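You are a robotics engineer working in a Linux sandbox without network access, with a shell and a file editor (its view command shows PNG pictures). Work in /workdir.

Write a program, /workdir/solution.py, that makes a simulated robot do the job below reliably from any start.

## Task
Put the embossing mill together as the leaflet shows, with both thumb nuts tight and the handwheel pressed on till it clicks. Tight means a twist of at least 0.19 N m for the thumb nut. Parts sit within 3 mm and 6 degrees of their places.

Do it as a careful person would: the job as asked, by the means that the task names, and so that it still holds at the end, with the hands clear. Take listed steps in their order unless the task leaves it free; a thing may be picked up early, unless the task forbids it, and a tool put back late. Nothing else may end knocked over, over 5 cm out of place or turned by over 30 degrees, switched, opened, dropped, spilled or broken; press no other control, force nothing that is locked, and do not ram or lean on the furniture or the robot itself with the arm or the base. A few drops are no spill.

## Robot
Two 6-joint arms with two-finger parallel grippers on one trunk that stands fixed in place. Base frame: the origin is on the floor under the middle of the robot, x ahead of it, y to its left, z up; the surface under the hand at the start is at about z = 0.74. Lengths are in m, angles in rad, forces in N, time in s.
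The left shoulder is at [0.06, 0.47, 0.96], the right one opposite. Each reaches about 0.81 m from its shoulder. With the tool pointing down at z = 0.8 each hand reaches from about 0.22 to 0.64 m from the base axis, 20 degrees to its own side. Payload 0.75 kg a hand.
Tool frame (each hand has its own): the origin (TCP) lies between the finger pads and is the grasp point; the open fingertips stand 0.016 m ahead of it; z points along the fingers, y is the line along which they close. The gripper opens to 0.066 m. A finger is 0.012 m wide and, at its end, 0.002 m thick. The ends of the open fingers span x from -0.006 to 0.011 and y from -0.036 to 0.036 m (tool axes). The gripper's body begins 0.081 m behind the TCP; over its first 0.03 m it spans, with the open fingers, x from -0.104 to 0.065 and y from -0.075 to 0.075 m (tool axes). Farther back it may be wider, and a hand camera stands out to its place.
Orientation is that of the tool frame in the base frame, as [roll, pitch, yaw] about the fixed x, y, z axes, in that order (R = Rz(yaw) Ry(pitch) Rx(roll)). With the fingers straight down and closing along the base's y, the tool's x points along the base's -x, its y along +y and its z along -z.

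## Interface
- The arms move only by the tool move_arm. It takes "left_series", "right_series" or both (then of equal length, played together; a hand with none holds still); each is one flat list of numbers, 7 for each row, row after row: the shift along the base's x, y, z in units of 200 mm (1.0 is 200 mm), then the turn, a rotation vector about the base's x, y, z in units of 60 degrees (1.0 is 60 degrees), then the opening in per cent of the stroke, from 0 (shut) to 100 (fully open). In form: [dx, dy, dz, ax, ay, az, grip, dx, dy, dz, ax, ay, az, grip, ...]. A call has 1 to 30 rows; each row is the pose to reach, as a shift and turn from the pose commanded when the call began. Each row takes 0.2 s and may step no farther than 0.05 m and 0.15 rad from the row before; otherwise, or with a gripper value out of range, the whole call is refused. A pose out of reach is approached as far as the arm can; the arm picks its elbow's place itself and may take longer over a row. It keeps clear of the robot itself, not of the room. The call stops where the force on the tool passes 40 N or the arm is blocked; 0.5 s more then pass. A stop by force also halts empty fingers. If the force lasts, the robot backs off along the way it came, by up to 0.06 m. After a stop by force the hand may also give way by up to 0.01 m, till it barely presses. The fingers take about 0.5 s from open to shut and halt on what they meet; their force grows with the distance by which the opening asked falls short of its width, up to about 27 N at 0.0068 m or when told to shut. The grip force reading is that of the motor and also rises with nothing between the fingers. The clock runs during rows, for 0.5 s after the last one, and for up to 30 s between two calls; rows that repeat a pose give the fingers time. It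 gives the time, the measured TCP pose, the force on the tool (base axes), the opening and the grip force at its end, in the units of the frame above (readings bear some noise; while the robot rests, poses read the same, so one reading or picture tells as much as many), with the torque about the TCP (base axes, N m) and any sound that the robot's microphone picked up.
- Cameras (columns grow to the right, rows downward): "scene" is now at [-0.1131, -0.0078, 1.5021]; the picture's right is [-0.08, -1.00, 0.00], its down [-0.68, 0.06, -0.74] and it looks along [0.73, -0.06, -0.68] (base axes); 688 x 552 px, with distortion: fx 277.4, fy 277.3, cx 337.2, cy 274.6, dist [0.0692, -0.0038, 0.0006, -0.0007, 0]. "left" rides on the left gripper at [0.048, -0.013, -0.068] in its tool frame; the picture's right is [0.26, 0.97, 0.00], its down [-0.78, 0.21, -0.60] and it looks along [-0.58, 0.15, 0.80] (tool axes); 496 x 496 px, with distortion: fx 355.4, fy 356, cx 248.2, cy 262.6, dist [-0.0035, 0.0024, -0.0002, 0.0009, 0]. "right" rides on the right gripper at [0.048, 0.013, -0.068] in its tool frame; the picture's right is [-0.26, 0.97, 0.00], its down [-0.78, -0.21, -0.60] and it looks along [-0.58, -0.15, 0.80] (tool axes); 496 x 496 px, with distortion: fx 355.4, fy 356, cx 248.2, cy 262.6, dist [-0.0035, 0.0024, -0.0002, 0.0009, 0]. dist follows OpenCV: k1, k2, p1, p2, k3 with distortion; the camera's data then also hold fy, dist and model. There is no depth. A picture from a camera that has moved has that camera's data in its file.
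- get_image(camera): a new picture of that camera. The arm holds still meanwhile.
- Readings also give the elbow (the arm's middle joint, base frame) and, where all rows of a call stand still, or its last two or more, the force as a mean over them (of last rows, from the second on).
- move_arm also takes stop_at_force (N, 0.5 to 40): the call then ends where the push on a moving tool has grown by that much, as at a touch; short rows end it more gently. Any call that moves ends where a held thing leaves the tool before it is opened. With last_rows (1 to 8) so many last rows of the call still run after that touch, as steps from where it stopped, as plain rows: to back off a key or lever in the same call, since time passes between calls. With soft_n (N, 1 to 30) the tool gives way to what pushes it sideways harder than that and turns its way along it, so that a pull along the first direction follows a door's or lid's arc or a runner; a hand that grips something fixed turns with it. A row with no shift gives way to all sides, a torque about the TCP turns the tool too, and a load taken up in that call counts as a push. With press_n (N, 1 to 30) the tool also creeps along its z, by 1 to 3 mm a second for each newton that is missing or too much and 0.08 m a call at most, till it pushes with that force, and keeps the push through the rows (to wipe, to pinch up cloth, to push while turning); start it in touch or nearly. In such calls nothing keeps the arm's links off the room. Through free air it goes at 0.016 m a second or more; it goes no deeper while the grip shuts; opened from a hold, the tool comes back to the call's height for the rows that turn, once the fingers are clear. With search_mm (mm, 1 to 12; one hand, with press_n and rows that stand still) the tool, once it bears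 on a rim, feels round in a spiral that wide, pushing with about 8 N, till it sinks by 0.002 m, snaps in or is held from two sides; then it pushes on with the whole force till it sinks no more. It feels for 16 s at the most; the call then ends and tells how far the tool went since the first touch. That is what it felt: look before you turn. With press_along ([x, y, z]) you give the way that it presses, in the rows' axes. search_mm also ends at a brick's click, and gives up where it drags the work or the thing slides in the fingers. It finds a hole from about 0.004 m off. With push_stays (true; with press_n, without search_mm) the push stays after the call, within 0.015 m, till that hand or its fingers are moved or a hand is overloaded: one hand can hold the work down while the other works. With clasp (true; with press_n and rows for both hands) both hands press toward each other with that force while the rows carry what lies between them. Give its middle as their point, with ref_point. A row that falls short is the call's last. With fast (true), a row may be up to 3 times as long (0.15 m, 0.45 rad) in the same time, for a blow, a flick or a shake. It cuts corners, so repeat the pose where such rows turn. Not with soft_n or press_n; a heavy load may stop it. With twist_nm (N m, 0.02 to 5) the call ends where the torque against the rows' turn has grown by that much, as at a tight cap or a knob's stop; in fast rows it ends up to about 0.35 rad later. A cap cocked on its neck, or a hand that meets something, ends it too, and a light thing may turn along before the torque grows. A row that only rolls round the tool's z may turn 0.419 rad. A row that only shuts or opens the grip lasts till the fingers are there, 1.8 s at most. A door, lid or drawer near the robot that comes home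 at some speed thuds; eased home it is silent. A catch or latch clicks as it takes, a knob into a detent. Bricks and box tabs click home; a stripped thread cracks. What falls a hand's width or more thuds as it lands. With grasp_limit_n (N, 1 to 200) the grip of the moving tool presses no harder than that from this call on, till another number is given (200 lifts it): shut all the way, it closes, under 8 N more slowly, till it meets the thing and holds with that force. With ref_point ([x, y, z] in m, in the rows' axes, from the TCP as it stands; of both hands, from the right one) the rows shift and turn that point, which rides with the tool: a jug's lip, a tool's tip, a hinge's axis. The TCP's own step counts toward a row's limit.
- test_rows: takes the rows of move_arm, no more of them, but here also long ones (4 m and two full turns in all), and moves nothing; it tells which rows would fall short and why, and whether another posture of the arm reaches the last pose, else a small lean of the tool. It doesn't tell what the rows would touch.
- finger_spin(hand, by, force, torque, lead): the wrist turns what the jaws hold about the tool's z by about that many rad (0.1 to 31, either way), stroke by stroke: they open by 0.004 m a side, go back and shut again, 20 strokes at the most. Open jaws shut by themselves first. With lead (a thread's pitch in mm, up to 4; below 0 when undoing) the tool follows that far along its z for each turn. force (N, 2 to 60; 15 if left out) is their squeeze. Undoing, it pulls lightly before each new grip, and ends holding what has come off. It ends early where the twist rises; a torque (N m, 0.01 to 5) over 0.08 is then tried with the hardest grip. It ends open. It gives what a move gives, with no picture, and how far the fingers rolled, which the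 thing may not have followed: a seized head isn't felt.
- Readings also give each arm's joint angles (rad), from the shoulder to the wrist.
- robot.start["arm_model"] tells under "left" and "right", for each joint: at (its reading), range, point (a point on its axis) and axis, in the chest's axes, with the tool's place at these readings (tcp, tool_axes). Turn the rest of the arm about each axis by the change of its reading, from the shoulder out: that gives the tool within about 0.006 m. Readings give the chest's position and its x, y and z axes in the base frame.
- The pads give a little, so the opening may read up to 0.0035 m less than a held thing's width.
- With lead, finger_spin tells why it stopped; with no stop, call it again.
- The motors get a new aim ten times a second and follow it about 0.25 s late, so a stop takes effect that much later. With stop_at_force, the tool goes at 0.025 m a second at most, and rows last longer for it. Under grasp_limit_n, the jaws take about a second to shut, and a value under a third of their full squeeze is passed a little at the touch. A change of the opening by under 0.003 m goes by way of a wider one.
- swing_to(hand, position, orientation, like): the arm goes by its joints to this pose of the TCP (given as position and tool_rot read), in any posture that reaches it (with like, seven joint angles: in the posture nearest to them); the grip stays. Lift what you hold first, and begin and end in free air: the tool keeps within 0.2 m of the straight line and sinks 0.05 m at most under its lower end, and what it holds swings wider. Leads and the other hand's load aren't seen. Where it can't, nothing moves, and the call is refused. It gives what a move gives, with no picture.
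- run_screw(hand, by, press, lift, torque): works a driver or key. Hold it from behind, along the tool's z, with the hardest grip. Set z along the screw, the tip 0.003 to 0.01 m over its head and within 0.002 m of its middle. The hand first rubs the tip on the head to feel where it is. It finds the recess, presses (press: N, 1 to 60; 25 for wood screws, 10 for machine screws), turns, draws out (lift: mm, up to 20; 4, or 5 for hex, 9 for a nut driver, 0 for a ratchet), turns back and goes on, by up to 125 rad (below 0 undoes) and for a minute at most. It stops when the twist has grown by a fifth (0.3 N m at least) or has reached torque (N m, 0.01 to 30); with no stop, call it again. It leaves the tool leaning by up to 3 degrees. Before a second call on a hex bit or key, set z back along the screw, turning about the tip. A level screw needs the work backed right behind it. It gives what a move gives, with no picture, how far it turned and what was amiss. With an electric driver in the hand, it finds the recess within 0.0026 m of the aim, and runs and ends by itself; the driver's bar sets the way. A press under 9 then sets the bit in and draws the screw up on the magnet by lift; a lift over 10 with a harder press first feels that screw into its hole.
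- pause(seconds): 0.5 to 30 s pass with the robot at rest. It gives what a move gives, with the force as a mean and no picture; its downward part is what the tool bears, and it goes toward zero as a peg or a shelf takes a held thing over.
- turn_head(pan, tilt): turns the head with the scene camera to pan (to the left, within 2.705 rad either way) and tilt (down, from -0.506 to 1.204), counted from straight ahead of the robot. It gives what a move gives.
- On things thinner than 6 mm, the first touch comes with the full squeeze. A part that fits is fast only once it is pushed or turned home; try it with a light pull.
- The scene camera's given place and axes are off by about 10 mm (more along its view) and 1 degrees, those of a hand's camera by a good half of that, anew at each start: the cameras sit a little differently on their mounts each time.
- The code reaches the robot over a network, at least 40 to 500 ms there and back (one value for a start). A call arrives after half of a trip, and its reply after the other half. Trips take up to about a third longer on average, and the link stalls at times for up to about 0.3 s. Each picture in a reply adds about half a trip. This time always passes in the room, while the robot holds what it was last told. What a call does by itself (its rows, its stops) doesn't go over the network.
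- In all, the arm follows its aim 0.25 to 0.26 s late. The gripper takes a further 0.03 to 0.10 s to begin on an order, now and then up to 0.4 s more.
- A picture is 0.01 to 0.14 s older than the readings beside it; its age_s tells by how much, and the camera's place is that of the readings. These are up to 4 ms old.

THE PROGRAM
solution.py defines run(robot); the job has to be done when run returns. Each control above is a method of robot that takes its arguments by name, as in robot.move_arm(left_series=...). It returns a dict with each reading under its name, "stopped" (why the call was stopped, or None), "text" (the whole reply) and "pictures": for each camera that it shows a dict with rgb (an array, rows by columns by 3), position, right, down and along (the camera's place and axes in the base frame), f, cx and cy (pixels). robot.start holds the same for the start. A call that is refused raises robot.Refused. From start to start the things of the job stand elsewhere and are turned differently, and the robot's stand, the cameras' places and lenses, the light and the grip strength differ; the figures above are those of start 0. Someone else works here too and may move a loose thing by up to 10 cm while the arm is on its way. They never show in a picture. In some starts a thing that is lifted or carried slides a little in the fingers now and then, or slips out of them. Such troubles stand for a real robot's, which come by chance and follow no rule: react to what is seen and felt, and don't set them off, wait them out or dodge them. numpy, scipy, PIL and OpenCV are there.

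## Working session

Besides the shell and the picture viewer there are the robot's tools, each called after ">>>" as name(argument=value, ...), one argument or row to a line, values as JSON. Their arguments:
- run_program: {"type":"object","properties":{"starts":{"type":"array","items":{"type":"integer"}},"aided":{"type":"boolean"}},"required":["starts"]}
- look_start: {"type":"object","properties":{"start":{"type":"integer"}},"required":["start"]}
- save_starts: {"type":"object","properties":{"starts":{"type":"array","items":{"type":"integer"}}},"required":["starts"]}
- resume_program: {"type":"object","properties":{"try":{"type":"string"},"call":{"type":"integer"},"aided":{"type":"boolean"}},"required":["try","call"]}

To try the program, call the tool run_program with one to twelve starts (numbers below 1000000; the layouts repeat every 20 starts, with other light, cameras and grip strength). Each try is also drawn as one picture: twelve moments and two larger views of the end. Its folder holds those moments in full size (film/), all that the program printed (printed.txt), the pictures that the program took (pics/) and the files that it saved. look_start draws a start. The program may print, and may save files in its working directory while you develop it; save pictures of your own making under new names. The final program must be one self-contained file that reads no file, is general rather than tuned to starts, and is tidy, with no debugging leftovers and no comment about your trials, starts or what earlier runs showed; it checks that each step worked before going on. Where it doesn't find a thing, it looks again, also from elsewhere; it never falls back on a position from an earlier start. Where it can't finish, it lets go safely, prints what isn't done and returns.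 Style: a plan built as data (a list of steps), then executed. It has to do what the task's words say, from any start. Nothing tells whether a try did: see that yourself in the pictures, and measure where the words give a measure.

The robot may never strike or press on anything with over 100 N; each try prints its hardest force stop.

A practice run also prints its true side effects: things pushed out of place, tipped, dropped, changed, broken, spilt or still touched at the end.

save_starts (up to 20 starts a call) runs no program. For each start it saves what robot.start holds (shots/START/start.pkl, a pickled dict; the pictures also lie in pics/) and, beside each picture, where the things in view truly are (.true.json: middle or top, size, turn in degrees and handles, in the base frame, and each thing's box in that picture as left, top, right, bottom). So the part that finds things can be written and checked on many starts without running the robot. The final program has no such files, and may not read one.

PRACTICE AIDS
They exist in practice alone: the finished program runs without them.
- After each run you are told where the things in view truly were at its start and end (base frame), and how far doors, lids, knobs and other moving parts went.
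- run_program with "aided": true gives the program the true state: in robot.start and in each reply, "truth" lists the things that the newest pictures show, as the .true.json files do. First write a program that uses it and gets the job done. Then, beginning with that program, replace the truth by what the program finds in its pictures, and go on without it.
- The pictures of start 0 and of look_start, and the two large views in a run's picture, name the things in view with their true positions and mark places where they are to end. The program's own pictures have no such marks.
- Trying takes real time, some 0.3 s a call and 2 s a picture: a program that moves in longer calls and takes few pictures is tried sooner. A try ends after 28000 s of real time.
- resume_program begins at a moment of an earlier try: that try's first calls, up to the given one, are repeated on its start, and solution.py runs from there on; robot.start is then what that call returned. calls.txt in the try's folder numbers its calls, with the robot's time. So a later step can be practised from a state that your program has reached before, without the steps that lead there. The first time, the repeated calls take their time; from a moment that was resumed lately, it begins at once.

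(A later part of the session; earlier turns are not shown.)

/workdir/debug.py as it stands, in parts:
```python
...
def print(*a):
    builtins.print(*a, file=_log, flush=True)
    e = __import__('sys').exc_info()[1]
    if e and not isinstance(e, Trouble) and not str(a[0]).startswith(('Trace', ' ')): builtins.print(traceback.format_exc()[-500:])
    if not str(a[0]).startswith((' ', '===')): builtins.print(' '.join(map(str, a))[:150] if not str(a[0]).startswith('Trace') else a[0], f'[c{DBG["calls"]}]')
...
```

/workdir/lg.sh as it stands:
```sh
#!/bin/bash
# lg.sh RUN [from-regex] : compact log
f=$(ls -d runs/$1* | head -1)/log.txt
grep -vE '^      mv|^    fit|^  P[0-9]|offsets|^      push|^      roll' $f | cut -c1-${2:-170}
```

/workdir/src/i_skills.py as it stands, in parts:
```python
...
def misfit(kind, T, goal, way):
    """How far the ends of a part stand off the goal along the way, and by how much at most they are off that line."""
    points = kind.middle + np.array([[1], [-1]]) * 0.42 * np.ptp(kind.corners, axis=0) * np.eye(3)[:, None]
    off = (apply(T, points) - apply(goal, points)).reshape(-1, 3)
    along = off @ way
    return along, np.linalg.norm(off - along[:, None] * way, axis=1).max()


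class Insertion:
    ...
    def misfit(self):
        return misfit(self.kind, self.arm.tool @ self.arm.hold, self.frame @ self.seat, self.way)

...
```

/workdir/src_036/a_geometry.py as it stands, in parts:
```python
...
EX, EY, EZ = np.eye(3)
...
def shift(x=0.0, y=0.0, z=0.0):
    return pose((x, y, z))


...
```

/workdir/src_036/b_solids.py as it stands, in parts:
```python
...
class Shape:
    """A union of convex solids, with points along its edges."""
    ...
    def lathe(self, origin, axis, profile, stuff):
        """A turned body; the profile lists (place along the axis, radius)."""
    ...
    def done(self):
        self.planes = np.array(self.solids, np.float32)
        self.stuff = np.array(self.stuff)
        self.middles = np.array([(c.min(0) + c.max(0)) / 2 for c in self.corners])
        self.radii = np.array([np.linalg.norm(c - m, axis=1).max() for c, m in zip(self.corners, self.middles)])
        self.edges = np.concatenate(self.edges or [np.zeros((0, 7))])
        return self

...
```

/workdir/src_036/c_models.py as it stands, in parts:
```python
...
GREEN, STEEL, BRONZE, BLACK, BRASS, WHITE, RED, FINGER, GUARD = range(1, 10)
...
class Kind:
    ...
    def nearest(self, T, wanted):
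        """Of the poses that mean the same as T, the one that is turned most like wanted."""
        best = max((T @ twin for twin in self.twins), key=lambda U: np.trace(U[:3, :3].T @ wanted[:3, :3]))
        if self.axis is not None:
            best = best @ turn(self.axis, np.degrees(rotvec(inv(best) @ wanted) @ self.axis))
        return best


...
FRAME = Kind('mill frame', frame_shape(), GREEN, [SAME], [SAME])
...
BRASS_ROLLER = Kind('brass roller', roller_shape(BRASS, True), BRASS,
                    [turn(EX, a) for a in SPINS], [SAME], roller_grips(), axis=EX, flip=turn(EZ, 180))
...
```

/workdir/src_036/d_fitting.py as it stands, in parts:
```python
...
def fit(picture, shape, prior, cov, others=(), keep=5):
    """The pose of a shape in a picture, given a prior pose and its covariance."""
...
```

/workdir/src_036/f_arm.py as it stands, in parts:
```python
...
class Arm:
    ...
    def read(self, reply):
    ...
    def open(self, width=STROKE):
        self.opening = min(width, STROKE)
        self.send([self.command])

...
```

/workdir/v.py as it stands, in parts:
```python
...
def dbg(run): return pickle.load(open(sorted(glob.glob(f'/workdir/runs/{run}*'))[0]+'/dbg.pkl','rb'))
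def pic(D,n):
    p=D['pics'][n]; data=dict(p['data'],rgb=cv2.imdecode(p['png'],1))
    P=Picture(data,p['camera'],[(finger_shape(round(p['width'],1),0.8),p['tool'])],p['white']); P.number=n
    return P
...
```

```bash
cd /workdir; grep -n -B22 -A14 "  P67 " runs/036_start20/log.txt | grep -v '      mv' | cut -c1-200; echo; ./lg.sh 037_start23 200 | sed -n '/step 8/,/step 10/p' | head -80
```

```text
556-      push    at [-0.85  0.32  0.55]
557-  P63 right call 357 tool [292.67  24.01 843.71] w 19.6
558-    fit mill frame 0.56 e32 d[-0.36  0.2   0.28  0.06 -0.05 -0.07] sd[0.41 0.42 0.45 0.26 0.25 0.17]
559-    fit pressure block 0.54 e24 d[ 0.07 -0.08  0.22  0.02 -0.07 -0.17] sd[0.31 0.27 0.36 0.72 0.71 0.48]
560-    fit pressure block 0.54 e23 d[ 0.5   0.18  0.32  0.94 -1.48 -0.27] sd[0.43 0.37 0.44 0.91 0.93 0.51]
561-   => along 0.37 (0.5) aside 0.60 off [-0.35  0.52  0.37  0.49  0.38 -0.14]
563-  P64 right call 362 tool [292.51  25.58 880.8 ] w 66.1
564-    fit mill frame 0.66 e80 d[ 0.78  0.32 -0.04  0.29 -0.31 -0.12] sd[0.29 0.21 0.62 0.11 0.16 0.16]
565-    fit pressure block 0.52 e27 d[ 0.07  0.5  -0.14 -0.05 -0.14  0.05] sd[0.32 0.32 0.77 0.87 0.89 0.47]
566-   inspect 0.2 (0.2) score 0.52 frame [334.29 -15.12] -57.4
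567-=== step 7 pressure block by the handwheel: call 362, t 588.2, 623 s real, 72 s cpu
568- pick pressure block at [ 491.83 -401.36  758.27] by right cost 4.8 grip [  0.   -17.43  31.17] leans [10, 10]
570-  P65 right call 366 tool [ 520.44 -401.65  842.04] w 66.1
571-    fit pressure block 0.62 e37 d[-2.1   0.35  1.    0.13  0.03  0.46] sd[0.28 0.24 1.16 0.58 0.64 0.55]
573-  P66 right call 368 tool [ 512.   -402.91  802.37] w 66.1
574-    fit pressure block 0.00 e-32 d[-0.   -0.05  0.01  0.   -0.    0.03] sd[1.26 1.08 1.49 0.7  0.7  1.76]
575-    fit pressure block 0.01 e-29 d[ 0.74 -1.59  0.31  0.01  0.    0.28] sd[1.43 0.75 3.48 0.7  0.7  3.42]
576-    fit pressure block 0.01 e-29 d[-0.01 -0.28  0.02  0.5   0.07 -0.04] sd[2.15 2.12 2.17 5.41 5.49 2.33]
578:  P67 right call 370 tool [ 412.06 -400.78  985.58] w 66.1
580-  P68 right call 372 tool [ 489.6  -328.04  907.84] w 66.1
582-  P69 right call 374 tool [ 542.17 -366.37  909.26] w 66.1
584-  P70 right call 377 tool [ 527.1  -276.56  908.49] w 66.1
585-   fit_all 0.67
586-   examine pressure block True at [ 539.21 -320.75  757.38] up [ 0.01 -0.    1.  ]
587-   loose 9 calls [('pressure block', 539, -321, 757, 83)]
588- pick pressure block at [ 539.21 -320.75  757.38] by right cost 4.8 grip [  0.   -17.43  31.17] leans [10, 10]
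590-  P71 right call 380 tool [ 566.33 -323.05  835.98] w 66.1
591-    fit pressure block 0.65 e41 d[-0.8   0.21  1.51  0.1   0.02 -0.04] sd[0.26 0.25 1.04 0.58 0.62 0.55]

=== step 8 clamp bar far from the handwheel: call 397, t 652.5, 715 s real, 92 s cpu
 pick clamp bar at [ 592.94 -290.84  760.67] by right cost 3.1 grip [ 0.   7.6 18.5] leans [0, 0]
   shut 14.8 32.9
   => along 41.35 (42.3) aside 0.90 off [-0.01 -0.92 41.35 -1.92 -0.4  -0.51]
   => along 27.01 (28.1) aside 0.83 off [-0.21  0.83 27.01  2.39 -0.32 -0.18]
   feel_in (20, 7) True in 11 steps, F [4.2 6.9 1.4]
   reply move_arm [] stopped in row 4 (right hand): the held thing left the tool; the commanded pose is now the measured one
clamp bar far from the handwheel: the right arm was stopped: stopped in row 4 (right hand): the held thing left the tool; the commanded pose is now the measured one
   fit_all 0.36
   examine clamp bar False at [ 535.11 -443.02  739.44] up [-0.24 -0.02  0.97]
   fit_all 0.39
   examine clamp bar False at [ 494.73 -426.11  768.5 ] up [-0.3  -0.01  0.95]
   loose 72 calls [('clamp bar', 601, -234, 748, -91)]
 pick clamp bar at [ 601.48 -233.6   748.27] by right cost 5.5 grip [ 0.  14.4 18.5] leans [0, 0]
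   fit_all 0.35
   examine clamp bar False at [ 471.42 -398.98  743.84] up [0.05 0.02 1.  ]
   loose 67 calls [('clamp bar', 596, -233, 760, -90)]
 pick clamp bar at [ 595.7  -233.36  759.53] by right cost 4.4 grip [ 0.  14.4 18.5] leans [0, 0]
   shut 15.100000000000001 32.9
   => along 36.26 (36.5) aside 3.67 off [-2.21 -2.68 36.27 -0.45  0.29 -0.75]
   => along 24.97 (25.0) aside 0.55 off [-0.4  -0.35 24.97 -0.02  0.43 -0.13]
   feel_in (20, 7) True in 4 steps, F [1.8 3.5 0.7]
   => along 7.83 (8.7) aside 1.57 off [0.   1.59 7.84 1.9  1.02 0.  ]
   => along 28.51 (28.6) aside 1.45 off [ 1.15  0.62 28.51  0.23  0.91  0.22]
   => along 25.09 (25.1) aside 1.04 off [-0.17 -1.02 25.09 -0.09  0.42  0.06]
   => along 24.94 (25.1) aside 1.48 off [ 1.35 -0.42 24.94 -0.4   0.22 -0.13]
   => along 26.71 (26.9) aside 0.75 off [ 0.4  -0.62 26.71 -0.37  0.5   0.05]
   feel_in (20, 7) True in 11 steps, F [0.4 3.3 0.9]
   => along 8.05 (8.4) aside 1.40 off [ 0.63  1.25  8.05  0.69 -0.03  0.19]
   => along 23.66 (23.9) aside 2.61 off [ 2.03 -1.59 23.66 -0.55  0.53  0.06]
   => along 28.51 (28.6) aside 1.41 off [-1.34  0.48 28.51  0.15  0.66 -0.02]
   => along 26.66 (26.7) aside 0.47 off [-0.2   0.39 26.66 -0.04  0.66 -0.22]
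   feel_in (20, 7) True in 8 steps, F [1.5 3.8 0.5]
   => along 8.63 (8.9) aside 0.69 off [-0.36  0.54  8.63  0.51 -0.05 -0.22]
   => along 27.08 (27.2) aside 2.06 off [ 1.71 -1.09 27.08 -0.23  0.34  0.06]
   => along 25.25 (25.3) aside 1.50 off [-1.1  -0.98 25.25  0.16  0.27 -0.1 ]
   => along 26.14 (26.2) aside 1.05 off [-0.29 -0.97 26.14  0.11  0.02  0.17]
   feel_in (20, 7) True in 6 steps, F [1.2 3.5 0.5]
   => along 9.08 (9.3) aside 0.35 off [ 0.05  0.35  9.08  0.44  0.02 -0.07]
clamp bar far from the handwheel: the clamp bar sticks 9.1 mm short of its seat
   fit_all 0.72
   examine clamp bar True at [479.16 -34.62 742.06] up [ 0.04 -0.    1.  ]
   fit_all 0.37
   examine clamp bar False at [ 520.41 -442.55  739.29] up [-0.27 -0.01  0.96]
   fit_all 0.71
   examine clamp bar True at [479.08 -35.39 744.23] up [ 0.02 -0.02  1.  ]
   fit_all 0.83
   examine clamp bar True at [480.06 -36.01 742.35] up [-0.11  0.03  0.99]
   loose 100 calls [('clamp bar', 479, -35, 742, 59)]
 pick clamp bar at [479.16 -34.62 742.06] by left cost 11.2 grip [ 0.   19.67 16.37] leans [20, 20]
   shut 15.0 33.0
   => along 48.34 (48.6) aside 4.29 off [ 3.52 -0.85 48.34  0.63 -0.55 -1.53]
   => along 25.24 (25.3) aside 0.22 off [-0.15  0.12 25.24  0.03 -0.3   0.04]
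   feel_in (20, 7) True in 5 steps, F [-0.5  1.3  0. ]
   => along 8.22 (8.3) aside 0.40 off [-0.08 -0.13  8.22 -0.23 -0.31  0.59]
   => along 27.71 (27.8) aside 1.18 off [-0.73  0.25 27.71  0.17  0.39  0.97]
   => along 26.00 (26.1) aside 0.36 off [ 0.17 -0.31 26.   -0.22 -0.41  0.14]
   feel_in (20, 7) True in 8 steps, F [-0.4 -0.6  1. ]
   => along 8.08 (8.3) aside 0.74 off [ 0.55  0.05  8.08 -0.37 -0.17  0.42]
   => along 30.35 (31.6) aside 1.34 off [-1.21  0.62 30.35  2.65  0.21  0.12]
clamp bar far from the handwheel: the clamp bar has slid too far in the fingers
   fit_all 0.38
   examine clamp bar False at [ 532.96 -442.76  739.32] up [-0.27 -0.01  0.96]
   fit_all 0.36
   examine clamp bar False at [ 471.99 -398.52  743.65] up [-0.06 -0.02  1.  ]
   fit_all 0.37
   examine clamp bar False at [ 429.51 -447.52  763.11] up [-0.25 -0.01  0.97]
   loose 86 calls [('clamp bar', 300, 270, 744, -150)]
 pick clamp bar at [299.96 270.4  744.03] by left cost 3.4 grip [ 0.  14.4 18.5] leans [0, 0]
   shut 14.9 33.0
   => along 31.09 (32.5) aside 4.98 off [-4.97 -0.37 31.1   3.08  1.4   0.15]
   => along 24.05 (24.1) aside 1.32 off [-0.63  1.12 24.05 -0.22  0.27  0.14]
   => along 25.70 (25.8) aside 0.87 off [-0.04 -0.86 25.7  -0.02  0.65 -0.06]
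   feel_in (20, 7) False in 26 steps, F [ 2.4 -0.9  8.1]
   => along 30.81 (32.9) aside 0.45 off [ 0.22  0.44 30.82  4.49 -0.03  0.02]
   => along 24.68 (24.7) aside 0.53 off [ 0.24 -0.24 24.68  0.03  0.24 -0.45]
   feel_in (20, 8) True in 16 steps, F [ 1.5 -4.3  2.4]
   => along 7.75 (8.3) aside 0.67 off [-0.37  0.54  7.75  1.07 -0.8   0.1 ]
   => along 27.28 (27.4) aside 1.72 off [-1.41  0.77 27.28  0.12  0.76  0.41]
   => along 25.23 (25.3) aside 0.80 off [ 0.4   0.7  25.23  0.12 -0.44  0.03]
```

```bash
cd /workdir; cat t19.py; python3 t19.py 037 | cut -c1-260; cat e22.py; grep -h "left the tool" runs/036*/log.txt runs/037*/log.txt | grep -v reply | cut -c1-100
```

```text
import re,sys,glob
for run in sys.argv[1:]:
    txt=open(f'runs/{run}/log.txt').read(); txt=txt[txt.index('=== step 10'):]; txt=txt[:txt.find('=== step 12')]
    print(run); line=''
    for l in txt.split('\n'):
        if m:=re.match(r'   inspect ([-\d.]+)',l): line+=f' h{m[1]}'
        elif (m:=re.match(r'   shut ([\d.]+)\d* ([\d.]+)',l)): hard=float(m[2])>17; line+=f' [{float(m[1]):.1f} {m[2]}N]' if hard else ' ['
        elif m:=re.match(r'      roll c\d+ q6 ([-\d.]+) twist ([-\d.]+).* w ([\d.]+)',l):
            if float(m[3])<27: line+=f' {float(m[1]):.2f}:{int(float(m[2])*100)}' if hard else f' {int(float(m[2])*100)}'
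        elif l.startswith(('thumb','===')): print('   ',line); line='' if l[0]=='=' else ' !!'
    print('   ',line)

_pick0, _carry0, _dropped = pick, carry_out, Counter()
def pick(bench, thing, choice):
    ok = _pick0(bench, thing, choice)
    rng, kind, arm = np.random.default_rng(int(thing.pose[0, 3] * 1000)), thing.kind, choice.arm
    if ok and not _dropped[kind] and rng.random() < {NUT: 0.7, BEARING: 0.6, BLOCK: 0.6, WHEEL: 0.9}.get(kind, 0.2):
        _dropped[kind] += 1
        a, b = arm.tool, arm.raised(choice.tools[-1])
        for degrees in rng.permutation([-50, 50]).tolist() + [-35, 35, 0] if kind in (BEARING, BLOCK) else [0]:
            A, B = (arm.raised(T @ turn(EY, degrees)) for T in (a, b))
            if arm.strain(A) < np.inf: break
        arm.follow([arm.solve(A)])
        cmds = arm.commands([arm.solve(B if arm.strain(B) < np.inf else b)], 28.0)[:22]
        k = int(rng.uniform(0, 0.6) * (len(cmds) - 1)); cmds = [arm.command] + (cmds[:k + 3] if k else [arm.command] * 2)
        rows = np.array(arm.rows(cmds)).reshape(-1, 7); rows[k:, 6] = 100 * min(arm.width + 8, STROKE) / STROKE
        arm.answered(bench.robot.move_arm(**{arm.side + '_series': rows.ravel().tolist()}), cmds[-1])
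        arm.send([arm.command])
        raise Trouble('INJECTED drop')
    return ok
def carry_out(bench, step):
    if not _carry0(bench, step):
        print('FAILED', step.title); withdraw(bench)
        return PLAN.index(step) > 9
    return True
Step.__eq__ = lambda a, b: a is b
def experiment(bench, step):
    for action in PRESS_ON: action(bench, step)
clamp bar far from the handwheel: the right arm was stopped: stopped in row 5 (right hand): the held
thumb nut far from the handwheel: the right arm was stopped: stopped in row 7 (right hand): the held
thumb nut far from the handwheel: the left arm was stopped: stopped in row 8 (left hand): the held t
thumb nut far from the handwheel: the left arm was stopped: stopped in row 8 (left hand): the held t
thumb nut far from the handwheel: the left arm was stopped: stopped in row 3 (left hand): the held t
thumb nut far from the handwheel: the left arm was stopped: stopped in row 3 (left hand): the held t
thumb nut far from the handwheel: the left arm was stopped: stopped in row 3 (left hand): the held t
thumb nut far from the handwheel: the left arm was stopped: stopped in row 8 (left hand): the held t
thumb nut by the handwheel: the right arm was stopped: stopped in row 3 (right hand): the held thing
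thumb nut by the handwheel: the right arm was stopped: stopped in row 1 (right hand): the held thing
thumb nut far from the handwheel: the left arm was stopped: stopped in row 3 (left hand): the held t
thumb nut by the handwheel: the right arm was stopped: stopped in row 2 (right hand): the held thing
thumb nut far from the handwheel: the right arm was stopped: stopped in row 1 (right hand): the held
clamp bar far from the handwheel: the right arm was stopped: stopped in row 4 (right hand): the held
thumb nut by the handwheel: the right arm was stopped: stopped in row 7 (right hand): the held thing
clamp bar far from the handwheel: the right arm was stopped: stopped in row 7 (right hand): the held
thumb nut far from the handwheel: the right arm was stopped: stopped in row 7 (right hand): the heldTraceback (most recent call last):
  File "/workdir/t19.py", line 3, in <module>
    txt=open(f'runs/{run}/log.txt').read(); txt=txt[txt.index('=== step 10'):]; txt=txt[:txt.find('=== step 12')]
        ~~~~^^^^^^^^^^^^^^^^^^^^^^^
FileNotFoundError: [Errno 2] No such file or directory: 'runs/037/log.txt'
```

```bash
cd /workdir; for r in runs/036* runs/037*; do grep -n -B7 "reply.*left the tool" $r/log.txt | grep -v "fit \|  P[0-9]" | cut -c1-170 | sed "s|^|$r |" | cut -c6-; done
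```

```text
036_start15 603-      mv r c396 err [ 0.76  0.98  0.99  0.14 -0.29  0.2 ] F [-1.1, -0.3, 0.5] w 23.9
036_start15 604-      mv r c397 err [-0.91 -0.38 -0.45 -0.2   0.15 -0.15] F [2.2, 1.4, 0.2] w 23.9
036_start15 605-      mv r c398 err [ 0.75  0.25  0.9   0.1  -0.07  0.04] F [-4.9, -0.8, 1.4] w 23.9
036_start15 606-      mv r c399 err [-0.27 -1.   -0.2  -0.22  0.26  0.02] F [-3.0, -2.1, 1.9] w 23.9
036_start15 607-      mv r c400 err [ 0.41  0.04  0.73  0.23  0.03 -0.14] F [-3.7, -0.5, 0.7] w 23.9
036_start15 608-   shut 15.100000000000001 33.2
036_start15 609-      mv r c402 err [ 0.41  0.28 -1.41 -0.01 -0.2   0.08] F [3.7, 1.7, -4.1] w 15.1
036_start15 610:   reply move_arm [] stopped in row 5 (right hand): the held thing left the tool; the commanded pose is now the measured one
036_start17 903-      mv r c586 err [ 0.57  1.76  0.96  0.07 -0.19 -0.2 ] F [1.6, 0.5, 1.3] w 32.0
036_start17 904-      mv r c587 err [ 1.26 -0.17  0.47  0.32 -0.21  0.23] F [0.0, 1.0, 1.9] w 32.0
036_start17 905-      mv r c588 err [ 0.24 -0.51  0.55 -0.06 -0.03 -0.36] F [0.9, 0.1, 0.0] w 32.0
036_start17 906-      mv r c589 err [-0.76  0.11  0.73  0.24  0.08 -0.15] F [-1.6, -1.8, 1.3] w 32.0
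036_start17 907-      mv r c590 err [-0.29 -0.46  0.37 -0.22  0.12  0.17] F [-0.4, -0.6, 1.4] w 32.0
036_start17 908-   shut 23.599999999999998 26.5
036_start17 909-      mv r c592 err [ 1.19  0.72  0.44  0.22 -0.25 -0.02] F [1.6, 1.4, -2.8] w 23.6
036_start17 910:   reply move_arm [] stopped in row 7 (right hand): the held thing left the tool; the commanded pose is now the measured one
036_start17 --
036_start17 1057-   inspect 5.0 (5.0) score 0.67 frame [324.65 -13.65] -63.1
036_start17 1058-      mv l c710 err [ 0.78  0.22 -3.49  0.4   0.23  0.18] F [5.1, -6.0, -1.2] w 41.6
036_start17 1059-      push [-0.46 -0.13  2.05] c711 tool [319.39  49.97 868.41] F [4.4, -6.6, -0.9]
036_start17 1060-      push [-0.74 -0.29  1.11] c712 tool [318.29  49.13 869.79] F [4.2, -5.4, -0.7]
036_start17 1061-   shut 23.099999999999998 9.9
036_start17 1062-      push [-0.  -0.  -1.5] c714 tool [317.83  49.55 870.48] F [3.2, -4.5, -0.7]
036_start17 1063:   reply move_arm [] stopped in row 8 (left hand): the held thing left the tool; the commanded pose is now the measured one
036_start17 --
036_start17 1078-      roll c727 q6 -2.745 twist -0.01 F [4.7, -5.3, -0.7] w 65.7 t 1497.8
036_start17 1079-      mv l c728 err [ 0.38  1.19 -2.14  0.05  0.27  0.14] F [4.1, -7.6, 0.1] w 65.7
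036_start17 1080-      push [-0.26 -0.84  1.49] c729 tool [316.95  52.46 867.32] F [2.4, -4.1, -2.9]
036_start17 1081-      push [ 0.09 -0.73  1.34] c730 tool [316.07  52.95 867.69] F [1.4, -1.3, -4.1]
036_start17 1082-      push [ 0.7  -1.07  1.08] c731 tool [316.78  51.62 870.18] F [-0.8, 1.2, -1.9]
036_start17 1083-   shut 24.1 10.6
036_start17 1084-      push [-0.  -0.  -1.5] c733 tool [317.09  50.85 871.1 ] F [3.1, -4.1, 0.8]
036_start17 1085:   reply move_arm [] stopped in row 8 (left hand): the held thing left the tool; the commanded pose is now the measured one
036_start17 --
036_start17 1137-   inspect 1.8 (1.9) score 0.70 frame [322.47  -8.71] -61.1
036_start17 1138-      mv l c778 err [ 0.06  0.49 -0.2   0.03 -0.17 -0.23] F [3.9, -6.2, -1.4] w 42.4
036_start17 1139-   shut 23.3 10.1
036_start17 1140-      push [-0.  -0.  -1.5] c780 tool [313.98  54.91 866.28] F [4.4, -6.3, -0.3]
036_start17 1141-      roll c781 q6 -2.251 twist 0.00 F [0.0, 0.4, 0.1] w 23.4 t 1609.3
036_start17 1142-      roll c782 q6 -1.766 twist 0.15 F [1.2, 0.7, -6.0] w 23.3 t 1611.0
036_start17 1143:   reply move_arm [] stopped in row 3 (left hand): the held thing left the tool; the commanded pose is now the measured one
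036_start17 --
036_start17 1159-      mv l c796 err [-1.57 -0.71 -0.11 -0.19  0.07  0.03] F [5.2, -7.2, 0.4] w 65.8
036_start17 1160-      push [1.1  0.49 0.08] c797 tool [312.35  54.85 866.34] F [2.4, -5.4, -1.6]
036_start17 1161-      push [1.17 0.42 0.  ] c798 tool [313.65  55.64 866.43] F [3.1, -4.1, -1.4]
036_start17 1162-   shut 23.7 10.6
036_start17 1163-      push [-0.  -0.  -1.5] c800 tool [313.91  55.94 866.65] F [3.8, -5.4, 0.4]
036_start17 1164-      roll c801 q6 -2.241 twist -0.03 F [-1.6, 2.2, -0.4] w 23.7 t 1653.3
036_start17 1165-      roll c802 q6 -1.747 twist -0.01 F [1.2, 1.6, -2.0] w 20.0 t 1655.5
036_start17 1166:   reply move_arm [] stopped in row 3 (left hand): the held thing left the tool; the commanded pose is now the measured one
036_start17 --
036_start17 1184-      push [ 0.19 -0.76  1.  ] c818 tool [311.46  56.65 864.45] F [0.5, -0.8, -2.9]
036_start17 1185-      push [ 1.45 -0.14  0.92] c819 tool [312.07  55.83 866.63] F [-2.1, 0.7, -2.7]
036_start17 1186-      push [ 1.02  0.44 -0.6 ] c820 tool [313.38  56.31 867.02] F [1.2, -0.7, -1.5]
036_start17 1187-   shut 23.5 10.3
036_start17 1188-      push [-0.  -0.  -1.5] c822 tool [313.6   56.58 867.55] F [0.3, -3.0, 1.2]
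036_start17 1189-      roll c823 q6 -2.250 twist 0.05 F [-3.3, 4.4, -1.3] w 23.8 t 1701.0
036_start17 1190-      roll c824 q6 -1.758 twist 0.10 F [-1.3, 3.5, -0.5] w 23.8 t 1703.2
036_start17 1191:   reply move_arm [] stopped in row 3 (left hand): the held thing left the tool; the commanded pose is now the measured one
036_start18 927-   inspect 2.8 (2.9) score 0.67 frame [318.61 -14.73] -65.8
036_start18 928-      mv l c616 err [-1.39 -1.19 -2.14  0.25  0.07 -0.01] F [3.1, -7.3, -1.3] w 41.8
036_start18 929-      push [0.98 0.83 1.5 ] c617 tool [313.8   47.94 866.24] F [3.3, -6.6, -1.6]
036_start18 930-      push [0.67 0.53 0.49] c618 tool [314.31  48.36 866.38] F [2.9, -5.3, -1.6]
036_start18 931-   shut 22.5 9.7
036_start18 932-      push [-0.  -0.  -1.5] c620 tool [314.67  49.   867.01] F [1.4, -3.9, -0.1]
036_start18 933:   reply move_arm [] stopped in row 8 (left hand): the held thing left the tool; the commanded pose is now the measured one
036_start18 --
036_start18 1190-      roll c829 q6 -1.253 twist 0.01 F [-6.1, -9.9, 1.5] w 22.6 t 1292.6
036_start18 1191-      roll c830 q6 -0.756 twist 0.05 F [-7.3, -10.9, 3.6] w 22.6 t 1293.8
036_start18 1192-      roll c831 q6 -0.265 twist 0.13 F [-5.6, -6.9, 4.2] w 23.2 t 1295.1
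036_start18 1193-      roll c832 q6 0.243 twist 0.04 F [-7.8, -10.1, 3.1] w 24.3 t 1296.8
036_start18 1194-      roll c833 q6 0.731 twist 0.10 F [-3.9, -4.7, 3.2] w 22.5 t 1298.6
036_start18 1195-      roll c834 q6 1.244 twist 0.05 F [2.3, -1.0, 0.2] w 21.0 t 1300.3
036_start18 1196-      roll c835 q6 1.733 twist 0.09 F [2.2, -3.7, 4.1] w 11.0 t 1302.0
036_start18 1197:   reply move_arm [] stopped in row 3 (right hand): the held thing left the tool; the commanded pose is now the measured one
036_start18 --
036_start18 1211-      mv r c848 err [ 1.62  0.63  1.19  0.25 -0.48 -0.07] F [5.0, 7.6, -1.4] w 65.5
036_start18 1212-      push [-1.14 -0.44 -0.83] c849 tool [360.57 -58.31 866.94] F [4.5, 7.2, -0.7]
036_start18 1213-   shut 24.299999999999997 10.0
036_start18 1214-      push [-0.  -0.  -1.5] c851 tool [360.07 -58.63 867.56] F [4.2, 7.4, 0.3]
036_start18 1215-      roll c852 q6 -2.260 twist 0.07 F [-1.3, -0.6, -1.3] w 23.8 t 1333.5
036_start18 1216-      roll c853 q6 -1.744 twist -0.08 F [-1.8, -0.9, -2.3] w 23.2 t 1335.0
036_start18 1217-      roll c854 q6 -1.248 twist -0.03 F [-3.6, -0.8, 2.2] w 15.9 t 1336.4
036_start18 1218:   reply move_arm [] stopped in row 1 (right hand): the held thing left the tool; the commanded pose is now the measured one
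036_start19 1025-      push [ 0.47 -0.73  1.91] c678 tool [315.37  53.   865.4 ] F [1.1, -0.3, -2.8]
036_start19 1026-      push [ 0.33 -0.68  1.01] c679 tool [315.52  51.93 868.06] F [-0.2, 0.0, -1.5]
036_start19 1027-   shut 22.9 8.8
036_start19 1028-      push [-0.  -0.  -1.5] c681 tool [315.73  50.74 868.91] F [3.0, -4.4, -0.7]
036_start19 1029-      roll c682 q6 -2.248 twist 0.03 F [1.9, -2.0, 0.3] w 22.9 t 1225.5
036_start19 1030-      roll c683 q6 -1.751 twist -0.00 F [-3.0, 4.4, -7.7] w 22.9 t 1227.0
036_start19 1031-      roll c684 q6 -1.251 twist -0.00 F [-2.6, 5.2, -1.6] w 22.5 t 1228.4
036_start19 1032:   reply move_arm [] stopped in row 3 (left hand): the held thing left the tool; the commanded pose is now the measured one
036_start21 1122-      roll c776 q6 1.133 twist 0.24 F [1.1, -1.4, 2.3] w 23.8 t 1173.1
036_start21 1123-      roll c777 q6 1.171 twist 0.19 F [2.6, 1.5, 4.7] w 23.9 t 1174.1
036_start21 1124-      roll c778 q6 1.197 twist 0.23 F [4.3, 1.4, 4.4] w 24.0 t 1175.2
036_start21 1125-      roll c779 q6 1.229 twist 0.24 F [2.9, 1.5, 4.0] w 24.0 t 1176.2
036_start21 1126-      roll c780 q6 1.260 twist 0.24 F [3.5, 0.2, 4.7] w 24.0 t 1177.2
036_start21 1127-      roll c781 q6 1.316 twist -0.05 F [7.5, 3.4, 0.7] w 21.2 t 1178.2
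036_start21 1128-      roll c782 q6 1.417 twist 0.12 F [5.3, -0.4, 3.2] w 18.4 t 1179.2
036_start21 1129:   reply move_arm [] stopped in row 2 (right hand): the held thing left the tool; the commanded pose is now the measured one
037_start22 762-   shut 22.4 25.0
037_start22 763-      mv r c492 err [-1.48 -0.32 -6.61 -0.12  0.88  0.06] F [2.0, 0.6, -4.0] w 22.4
037_start22 764-      mv r c493 err [ 0.03 -1.06  2.56  0.1  -0.26 -0.5 ] F [9.4, 3.7, -0.2] w 22.4
037_start22 768-   reply move_arm ['heard: thud'] None
037_start22 769:   reply move_arm [] stopped in row 1 (right hand): the held thing left the tool; the commanded pose is now the measured one
037_start23 665-      push [ 0.25 -0.22 -2.  ] c426 tool [289.6   34.61 870.95] F [3.4, 6.8, 0.1]
037_start23 666-      push    at [-0.1  -0.09 16.55]
037_start23 667-      push [ 0.1  0.  -2.8] c427 tool [290.1   34.49 870.06] F [3.3, 4.7, 0.7]
037_start23 668-      push    at [ 0.29  0.26 15.64]
037_start23 669-      push [-0.26  0.07 -2.8 ] c428 tool [290.53  34.39 867.67] F [4.2, 6.9, 1.4]
037_start23 670-      push    at [ 0.6   0.59 13.24]
037_start23 671-   feel_in (20, 7) True in 11 steps, F [4.2 6.9 1.4]
037_start23 672:   reply move_arm [] stopped in row 4 (right hand): the held thing left the tool; the commanded pose is now the measured one
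037_start24 1068-      mv r c734 err [ 0.35  0.09  1.07  0.05 -0.   -0.1 ] F [-6.9, -3.8, 1.8] w 32.7
037_start24 1069-      mv r c735 err [-0.09  0.25 -0.45 -0.15  0.05  0.09] F [0.3, -0.4, 1.1] w 32.7
037_start24 1070-      mv r c736 err [ 1.28  0.06 -0.05  0.11  0.1  -0.13] F [-5.8, -3.9, 1.2] w 32.7
037_start24 1071-      mv r c737 err [-0.22  0.03 -1.83  0.34 -0.17 -0.09] F [1.7, 1.8, 2.2] w 32.7
037_start24 1072-      mv r c738 err [ 1.1  -0.33  0.79 -0.34  0.1   0.37] F [-0.4, -0.2, -2.5] w 32.7
037_start24 1073-   shut 23.599999999999998 32.9
037_start24 1074-      mv r c740 err [-1.32 -0.05 -5.4   0.15  0.2  -0.37] F [6.0, 3.3, -3.9] w 23.6
037_start24 1075:   reply move_arm [] stopped in row 7 (right hand): the held thing left the tool; the commanded pose is now the measured one
037_start27 661-      mv r c428 err [ 0.92  1.42  1.6  -0.13 -0.05  0.12] F [-7.4, -3.2, 0.5] w 24.5
037_start27 662-      mv r c429 err [-2.19 -1.23 -3.05 -0.12  0.37  0.13] F [1.4, 1.4, 1.0] w 24.5
037_start27 663-      mv r c430 err [ 0.46 -0.05  1.28 -0.01  0.02  0.1 ] F [-7.9, -4.2, 1.2] w 24.5
037_start27 664-      mv r c431 err [ 0.84  0.01 -1.03  0.15 -0.33  0.06] F [-2.5, -1.1, 0.9] w 24.5
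037_start27 665-      mv r c432 err [-0.53 -0.54 -0.77 -0.06  0.14 -0.22] F [0.0, -0.6, -1.2] w 24.5
037_start27 666-   shut 15.100000000000001 32.6
037_start27 667-      mv r c434 err [ 0.17  0.21 -1.33 -0.    0.01  0.  ] F [5.2, 2.1, -3.8] w 15.1
037_start27 668:   reply move_arm [] stopped in row 7 (right hand): the held thing left the tool; the commanded pose is now the measured one
037_start27 --
037_start27 899-      mv r c588 err [-0.24  0.5   0.76  0.14 -0.05  0.22] F [1.1, 1.8, 1.7] w 31.9
037_start27 900-      mv r c589 err [-0.8  -0.92 -0.61 -0.31  0.37  0.02] F [-0.7, 0.3, 1.2] w 31.9
037_start27 901-      mv r c590 err [ 0.01 -0.31 -0.33  0.    0.02  0.03] F [-1.0, -1.4, 1.8] w 31.9
037_start27 902-      mv r c591 err [-0.05 -0.57 -0.83 -0.03  0.12  0.03] F [-1.7, -1.3, 2.2] w 31.9
037_start27 903-   shut 23.7 33.1
037_start27 904-      mv r c593 err [ 0.08  1.1   1.27  0.33 -0.09  0.2 ] F [1.2, -0.8, -3.8] w 23.7
037_start27 905:   reply move_arm [] stopped in row 7 (right hand): the held thing left the tool; the commanded pose is now the measured one
```

```bash
cd /workdir; cat > t26.py <<'E'
import sys,glob,re
from collections import defaultdict
R=defaultdict(list)
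for run in sys.argv[1:]:
  for d in sorted(glob.glob(f'runs/{run}*')):
    for part in open(d+'/log.txt').read().split('=== step ')[1:]:
        n=int(part.split()[0]); m=re.findall(r'   inspect ([-\d.]+) \(([-\d.]+)\) score ([\d.]+)',part)
        for x in (m[-1:] if n in (10,11) else m): R[n].append(tuple(map(float,x)))
for n in sorted(R):
    print(n,' '.join(f'{b:.1f}' for a,b,c in sorted(R[n],key=lambda r:r[1])),'| min score',min(c for a,b,c in R[n]))
E
python3 t26.py 036 037; ./lg.sh 037_start28 200 | sed -n '/step 5/,/step 6/p'; grep -n -B12 "brass roller stands" runs/037_start28/log.txt | cut -c1-190
```

```text
2 -0.3 -0.2 -0.1 -0.1 -0.0 0.0 0.1 0.1 0.1 0.1 0.1 0.2 0.2 0.2 0.3 0.4 | min score 0.67
3 -0.6 0.0 0.1 0.1 0.1 0.2 0.2 0.2 0.2 0.3 0.4 0.4 0.4 0.5 0.6 0.6 | min score 0.58
4 -0.4 -0.3 -0.2 -0.2 -0.2 -0.1 -0.1 -0.1 -0.1 0.0 0.1 0.1 0.2 0.4 0.4 0.7 | min score 0.57
5 0.3 0.6 0.7 0.7 0.8 0.8 0.8 0.8 0.9 0.9 1.0 1.4 1.4 1.4 1.6 2.1 3.2 | min score 0.62
6 -0.3 -0.0 0.0 0.1 0.1 0.2 0.2 0.3 0.3 0.4 0.4 0.7 0.7 0.7 0.7 0.9 | min score 0.52
7 -0.4 -0.2 -0.1 -0.1 -0.0 0.1 0.1 0.2 0.2 0.3 0.4 0.4 0.5 0.5 0.6 0.7 | min score 0.55
8 -0.3 -0.2 -0.1 0.1 0.1 0.2 0.6 0.6 0.7 0.8 1.0 1.0 1.1 1.2 1.5 | min score 0.58
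9 -1.1 -0.7 -0.7 0.0 0.4 0.5 0.5 0.6 0.7 0.7 0.9 1.0 1.5 1.6 2.7 | min score 0.49
10 -0.6 -0.3 0.0 -0.0 0.1 0.1 0.2 0.3 0.3 0.3 0.5 0.5 0.5 0.5 | min score 0.69
11 -0.7 -0.6 -0.5 -0.4 -0.2 -0.0 -0.0 0.2 0.3 0.3 0.6 0.6 0.8 0.9 | min score 0.64
12 0.1 0.1 0.2 0.3 0.3 0.3 0.4 0.4 0.4 0.4 0.5 0.5 0.5 0.6 | min score 0.62
13 -0.0 -0.0 -0.0 0.1 0.1 0.1 0.2 0.2 0.2 0.2 0.3 0.3 0.4 0.5 | min score 0.68
14 -0.3 -0.2 -0.2 -0.2 -0.2 -0.2 -0.2 -0.2 -0.1 0.0 -0.0 0.2 0.2 0.4 | min score 0.66
=== step 5 brass roller: call 274, t 560.3, 592 s real, 85 s cpu
 pick brass roller at [611.84 201.54 761.98] by left cost 0.4 grip [ 3.4  0.  12. ] leans [20, 0]
   shut 31.4 32.8
   => along 58.03 (58.4) aside 4.18 off [ 2.86 -2.83 58.03  0.27 -0.34 -0.21]
   => along 34.22 (34.9) aside 1.93 off [-1.14  1.26 34.22  0.07  0.64  0.27]
   feel_in (29, 7) True in 12 steps, F [ 2.2 -3.3 -2.8]
   => along 13.00 (13.1) aside 0.34 off [ 0.27 -0.05 13.    0.06 -0.05 -0.14]
   feel_in (7, 7) True in 8 steps, F [-3.4  5.1  1.6]
   => along 1.77 (2.0) aside 0.65 off [ 0.15  0.29  1.77  0.06 -0.26 -0.32]
   inspect 2.5 (3.2) score 0.72 frame [321.84 -19.64] -66.9
brass roller: the brass roller stands 3.2 mm off its seat
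 pick brass roller at [321.89 -19.56 813.59] by right cost 0.0 grip [-3.4  0.  12. ] leans [0, 0]
   shut 31.099999999999998 33.1
   => along 52.43 (52.9) aside 0.89 off [-0.74  0.08 52.43  0.4   0.46  0.38]
   => along 34.10 (34.1) aside 0.73 off [ 0.34  0.35 34.1  -0.15 -0.   -0.27]
   feel_in (29, 7) True in 10 steps, F [ 2.2  4.1 -1.7]
   => along 13.44 (13.6) aside 0.48 off [-0.43  0.11 13.44  0.07  0.18  0.09]
   feel_in (7, 7) True in 14 steps, F [-0.6 -0.3 10. ]
   => along 3.14 (4.3) aside 0.93 off [-0.47  0.48  3.14 -0.    1.1   0.29]
   => along 13.92 (14.2) aside 0.30 off [-0.19  0.05 13.92 -0.44 -0.3   0.02]
   => along 14.48 (14.7) aside 0.59 off [-0.41  0.29 14.48 -0.4  -0.18  0.06]
   feel_in (7, 7) True in 13 steps, F [0.4 0.3 0.5]
   => along 1.68 (2.0) aside 1.20 off [0.85 0.8  1.68 0.08 0.27 0.01]
   inspect 1.5 (2.1) score 0.78 frame [322.1  -20.33] -67.1
=== step 6 pressure block far from the handwheel: call 419, t 749.5, 780 s real, 101 s cpu
486-      push [-0.08  0.1  -1.8 ] c330 tool [322.96 -20.74 824.33] F [-6.5, 11.2, 8.4]
487-      push    at [0.28 0.01 2.01]
488-  P60 left call 331 tool [322.96 -20.74 824.33] w 31.4
489-    fit mill frame 0.51 e67 d[ 0.06 -0.58 -0.85 -0.38 -0.25  0.05] sd[0.11 0.19 0.15 0.15 0.1  0.12]
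490-    fit brass roller 0.81 e89 d[ 0.02 -0.02 -0.07 -0.1  -0.04  0.01] sd[0.06 0.05 0.14 0.49 1.11 0.08]
491-    fit brass roller 0.81 e89 d[ 0.03 -0.03 -0.09 -0.12 -0.05  0.01] sd[0.06 0.05 0.15 0.49 1.11 0.08]
492-   => along 1.77 (2.0) aside 0.65 off [ 0.15  0.29  1.77  0.06 -0.26 -0.32]
493-      mv l c334 err [ 0.26 -1.    0.51  0.32  0.13 -0.01] F [0.9, -1.0, -3.0] w 38.5
494-  P61 left call 336 tool [323.83 -22.12 872.81] w 66.0
495-    fit mill frame 0.60 e145 d[-0.1  -0.4  -0.93 -0.06  0.04  0.02] sd[0.11 0.15 0.18 0.12 0.09 0.11]
496-    fit brass roller 0.72 e86 d[-0.03 -0.8   0.76 -0.61 -0.26  0.52] sd[0.11 0.13 0.38 0.75 1.39 0.12]
497-   inspect 2.5 (3.2) score 0.72 frame [321.84 -19.64] -66.9
498:brass roller: the brass roller stands 3.2 mm off its seat
```

```bash
cd /workdir; cat > t27.py <<'E'
from v import *
import re
def roller(r,l):
    s = Shape(1.5)
    s.lathe(np.zeros(3), EX, [(-l, r), (l, r)], BRASS)
    collar, short = [(l, 7), (46, 7), (47, 6), (47, 5)], [(63.4, 5), (64, 4.4)]
    s.lathe(np.zeros(3), -EX, collar + short, STEEL)
    s.lathe(np.zeros(3), EX, collar + [(68, 5), (68, 4), (81.2, 4), (84, 2.5)], STEEL)
    return s.done()
variants=[(15.93,42.5),(16.05,42.5),(16.2,42.5),(15.93,42.8),(16.1,42.8)]
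shapes=[roller(*v) for v in variants]
out=[]
for d in sorted(glob.glob('/workdir/runs/03[67]*')):
    D=pickle.load(open(d+'/dbg.pkl','rb'))
    part=open(d+'/log.txt').read().split('=== step 5')[1].split('=== step')[0]
    n=int(re.findall(r'  P(\d+) ',part.split('   inspect')[0])[-1])
    f=[g for g in D['fits'] if g['pic']==n and g['name']=='brass roller'][0]
    P=pic(D,n); F=f['others'][0][1]; goal=F@shift(z=72)
    row=[]
    for s in shapes:
        a=fit(P,s,goal,f['cov'],[(FRAME.shape,F)])
        al,_=misfit(BRASS_ROLLER,BRASS_ROLLER.nearest(a.pose,goal),goal,EZ); row+=[al.mean(),al.max(),a.score]
    out.append(row); print(d[-11:],np.round(row,2))
print(np.mean(out,0).round(2).reshape(-1,3), np.std(out,0).round(2).reshape(-1,3))
E
python3 t27.py
```

```text
036_start14 [ 0.47  0.73  0.73  0.2   0.58  0.74 -0.17  0.35  0.73  0.13  0.32  0.68 -0.48 -0.23  0.72]
036_start15 [ 0.48  0.77  0.65  0.16  0.64  0.66 -1.1  -0.67  0.66 -0.06  0.17  0.62 -0.53 -0.04  0.65]
036_start16 [ 0.96  0.98  0.69  0.55  0.81  0.71 -0.46 -0.34  0.72  1.27  1.58  0.69  0.03  0.14  0.69]
036_start17 [ 0.42  0.71  0.76  0.1   0.57  0.78 -0.37  0.41  0.76  0.06  0.16  0.73 -0.58 -0.28  0.76]
036_start18 [-0.33 -0.24  0.71 -0.68 -0.53  0.74 -1.14 -0.66  0.76 -0.03  0.02  0.69 -0.43 -0.13  0.71]
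036_start19 [ 0.66  1.    0.72  0.05  0.64  0.74 -0.66  0.17  0.75  0.65  1.12  0.73 -0.23  0.59  0.75]
036_start20 [ 0.68  0.93  0.72  0.14  0.61  0.73 -0.95 -0.44  0.73  0.57  1.03  0.71 -0.2   0.52  0.72]
036_start21 [ 0.69  0.93  0.63  0.38  0.81  0.65 -0.88 -0.31  0.66  1.24  1.72  0.62 -0.22  0.22  0.63]
037_start22 [ 0.57  0.81  0.68  0.2   0.68  0.69 -0.69 -0.68  0.68  0.14  0.27  0.66 -0.38  0.    0.69]
037_start23 [ 0.04  0.68  0.67  0.04  0.48  0.74 -0.94 -0.9   0.71 -0.23  0.03  0.69 -0.45 -0.33  0.73]
037_start24 [ 0.54  0.74  0.7   0.24  0.63  0.71 -0.97 -0.79  0.69  0.11  0.23  0.66 -0.47 -0.11  0.69]
037_start25 [ 0.26  0.59  0.69 -0.08  0.46  0.7  -0.51  0.29  0.68 -0.32 -0.07  0.66 -0.71 -0.3   0.68]
037_start26 [ 0.61  0.88  0.68  0.29  0.79  0.69 -0.47 -0.18  0.69  0.34  0.66  0.65 -0.19 -0.13  0.69]
037_start27 [ 0.57  0.85  0.63  0.26  0.73  0.64 -0.13  0.55  0.62  0.07  0.24  0.61 -0.38  0.05  0.63]
037_start28 [2.32 3.27 0.73 1.85 3.25 0.74 1.3  3.02 0.72 2.03 2.43 0.7  1.48 2.36 0.72]
037_start34 [ 0.47  0.81  0.71  0.14  0.69  0.74 -0.77 -0.6   0.75  0.16  0.24  0.68 -0.42 -0.    0.72]
[[ 0.59  0.9   0.69]
 [ 0.24  0.74  0.71]
 [-0.56 -0.05  0.71]
 [ 0.38  0.63  0.68]
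 [-0.26  0.15  0.7 ]] [[0.53 0.67 0.04]
 [0.49 0.71 0.04]
 [0.57 0.91 0.04]
 [0.61 0.71 0.04]
 [0.48 0.63 0.04]]
```

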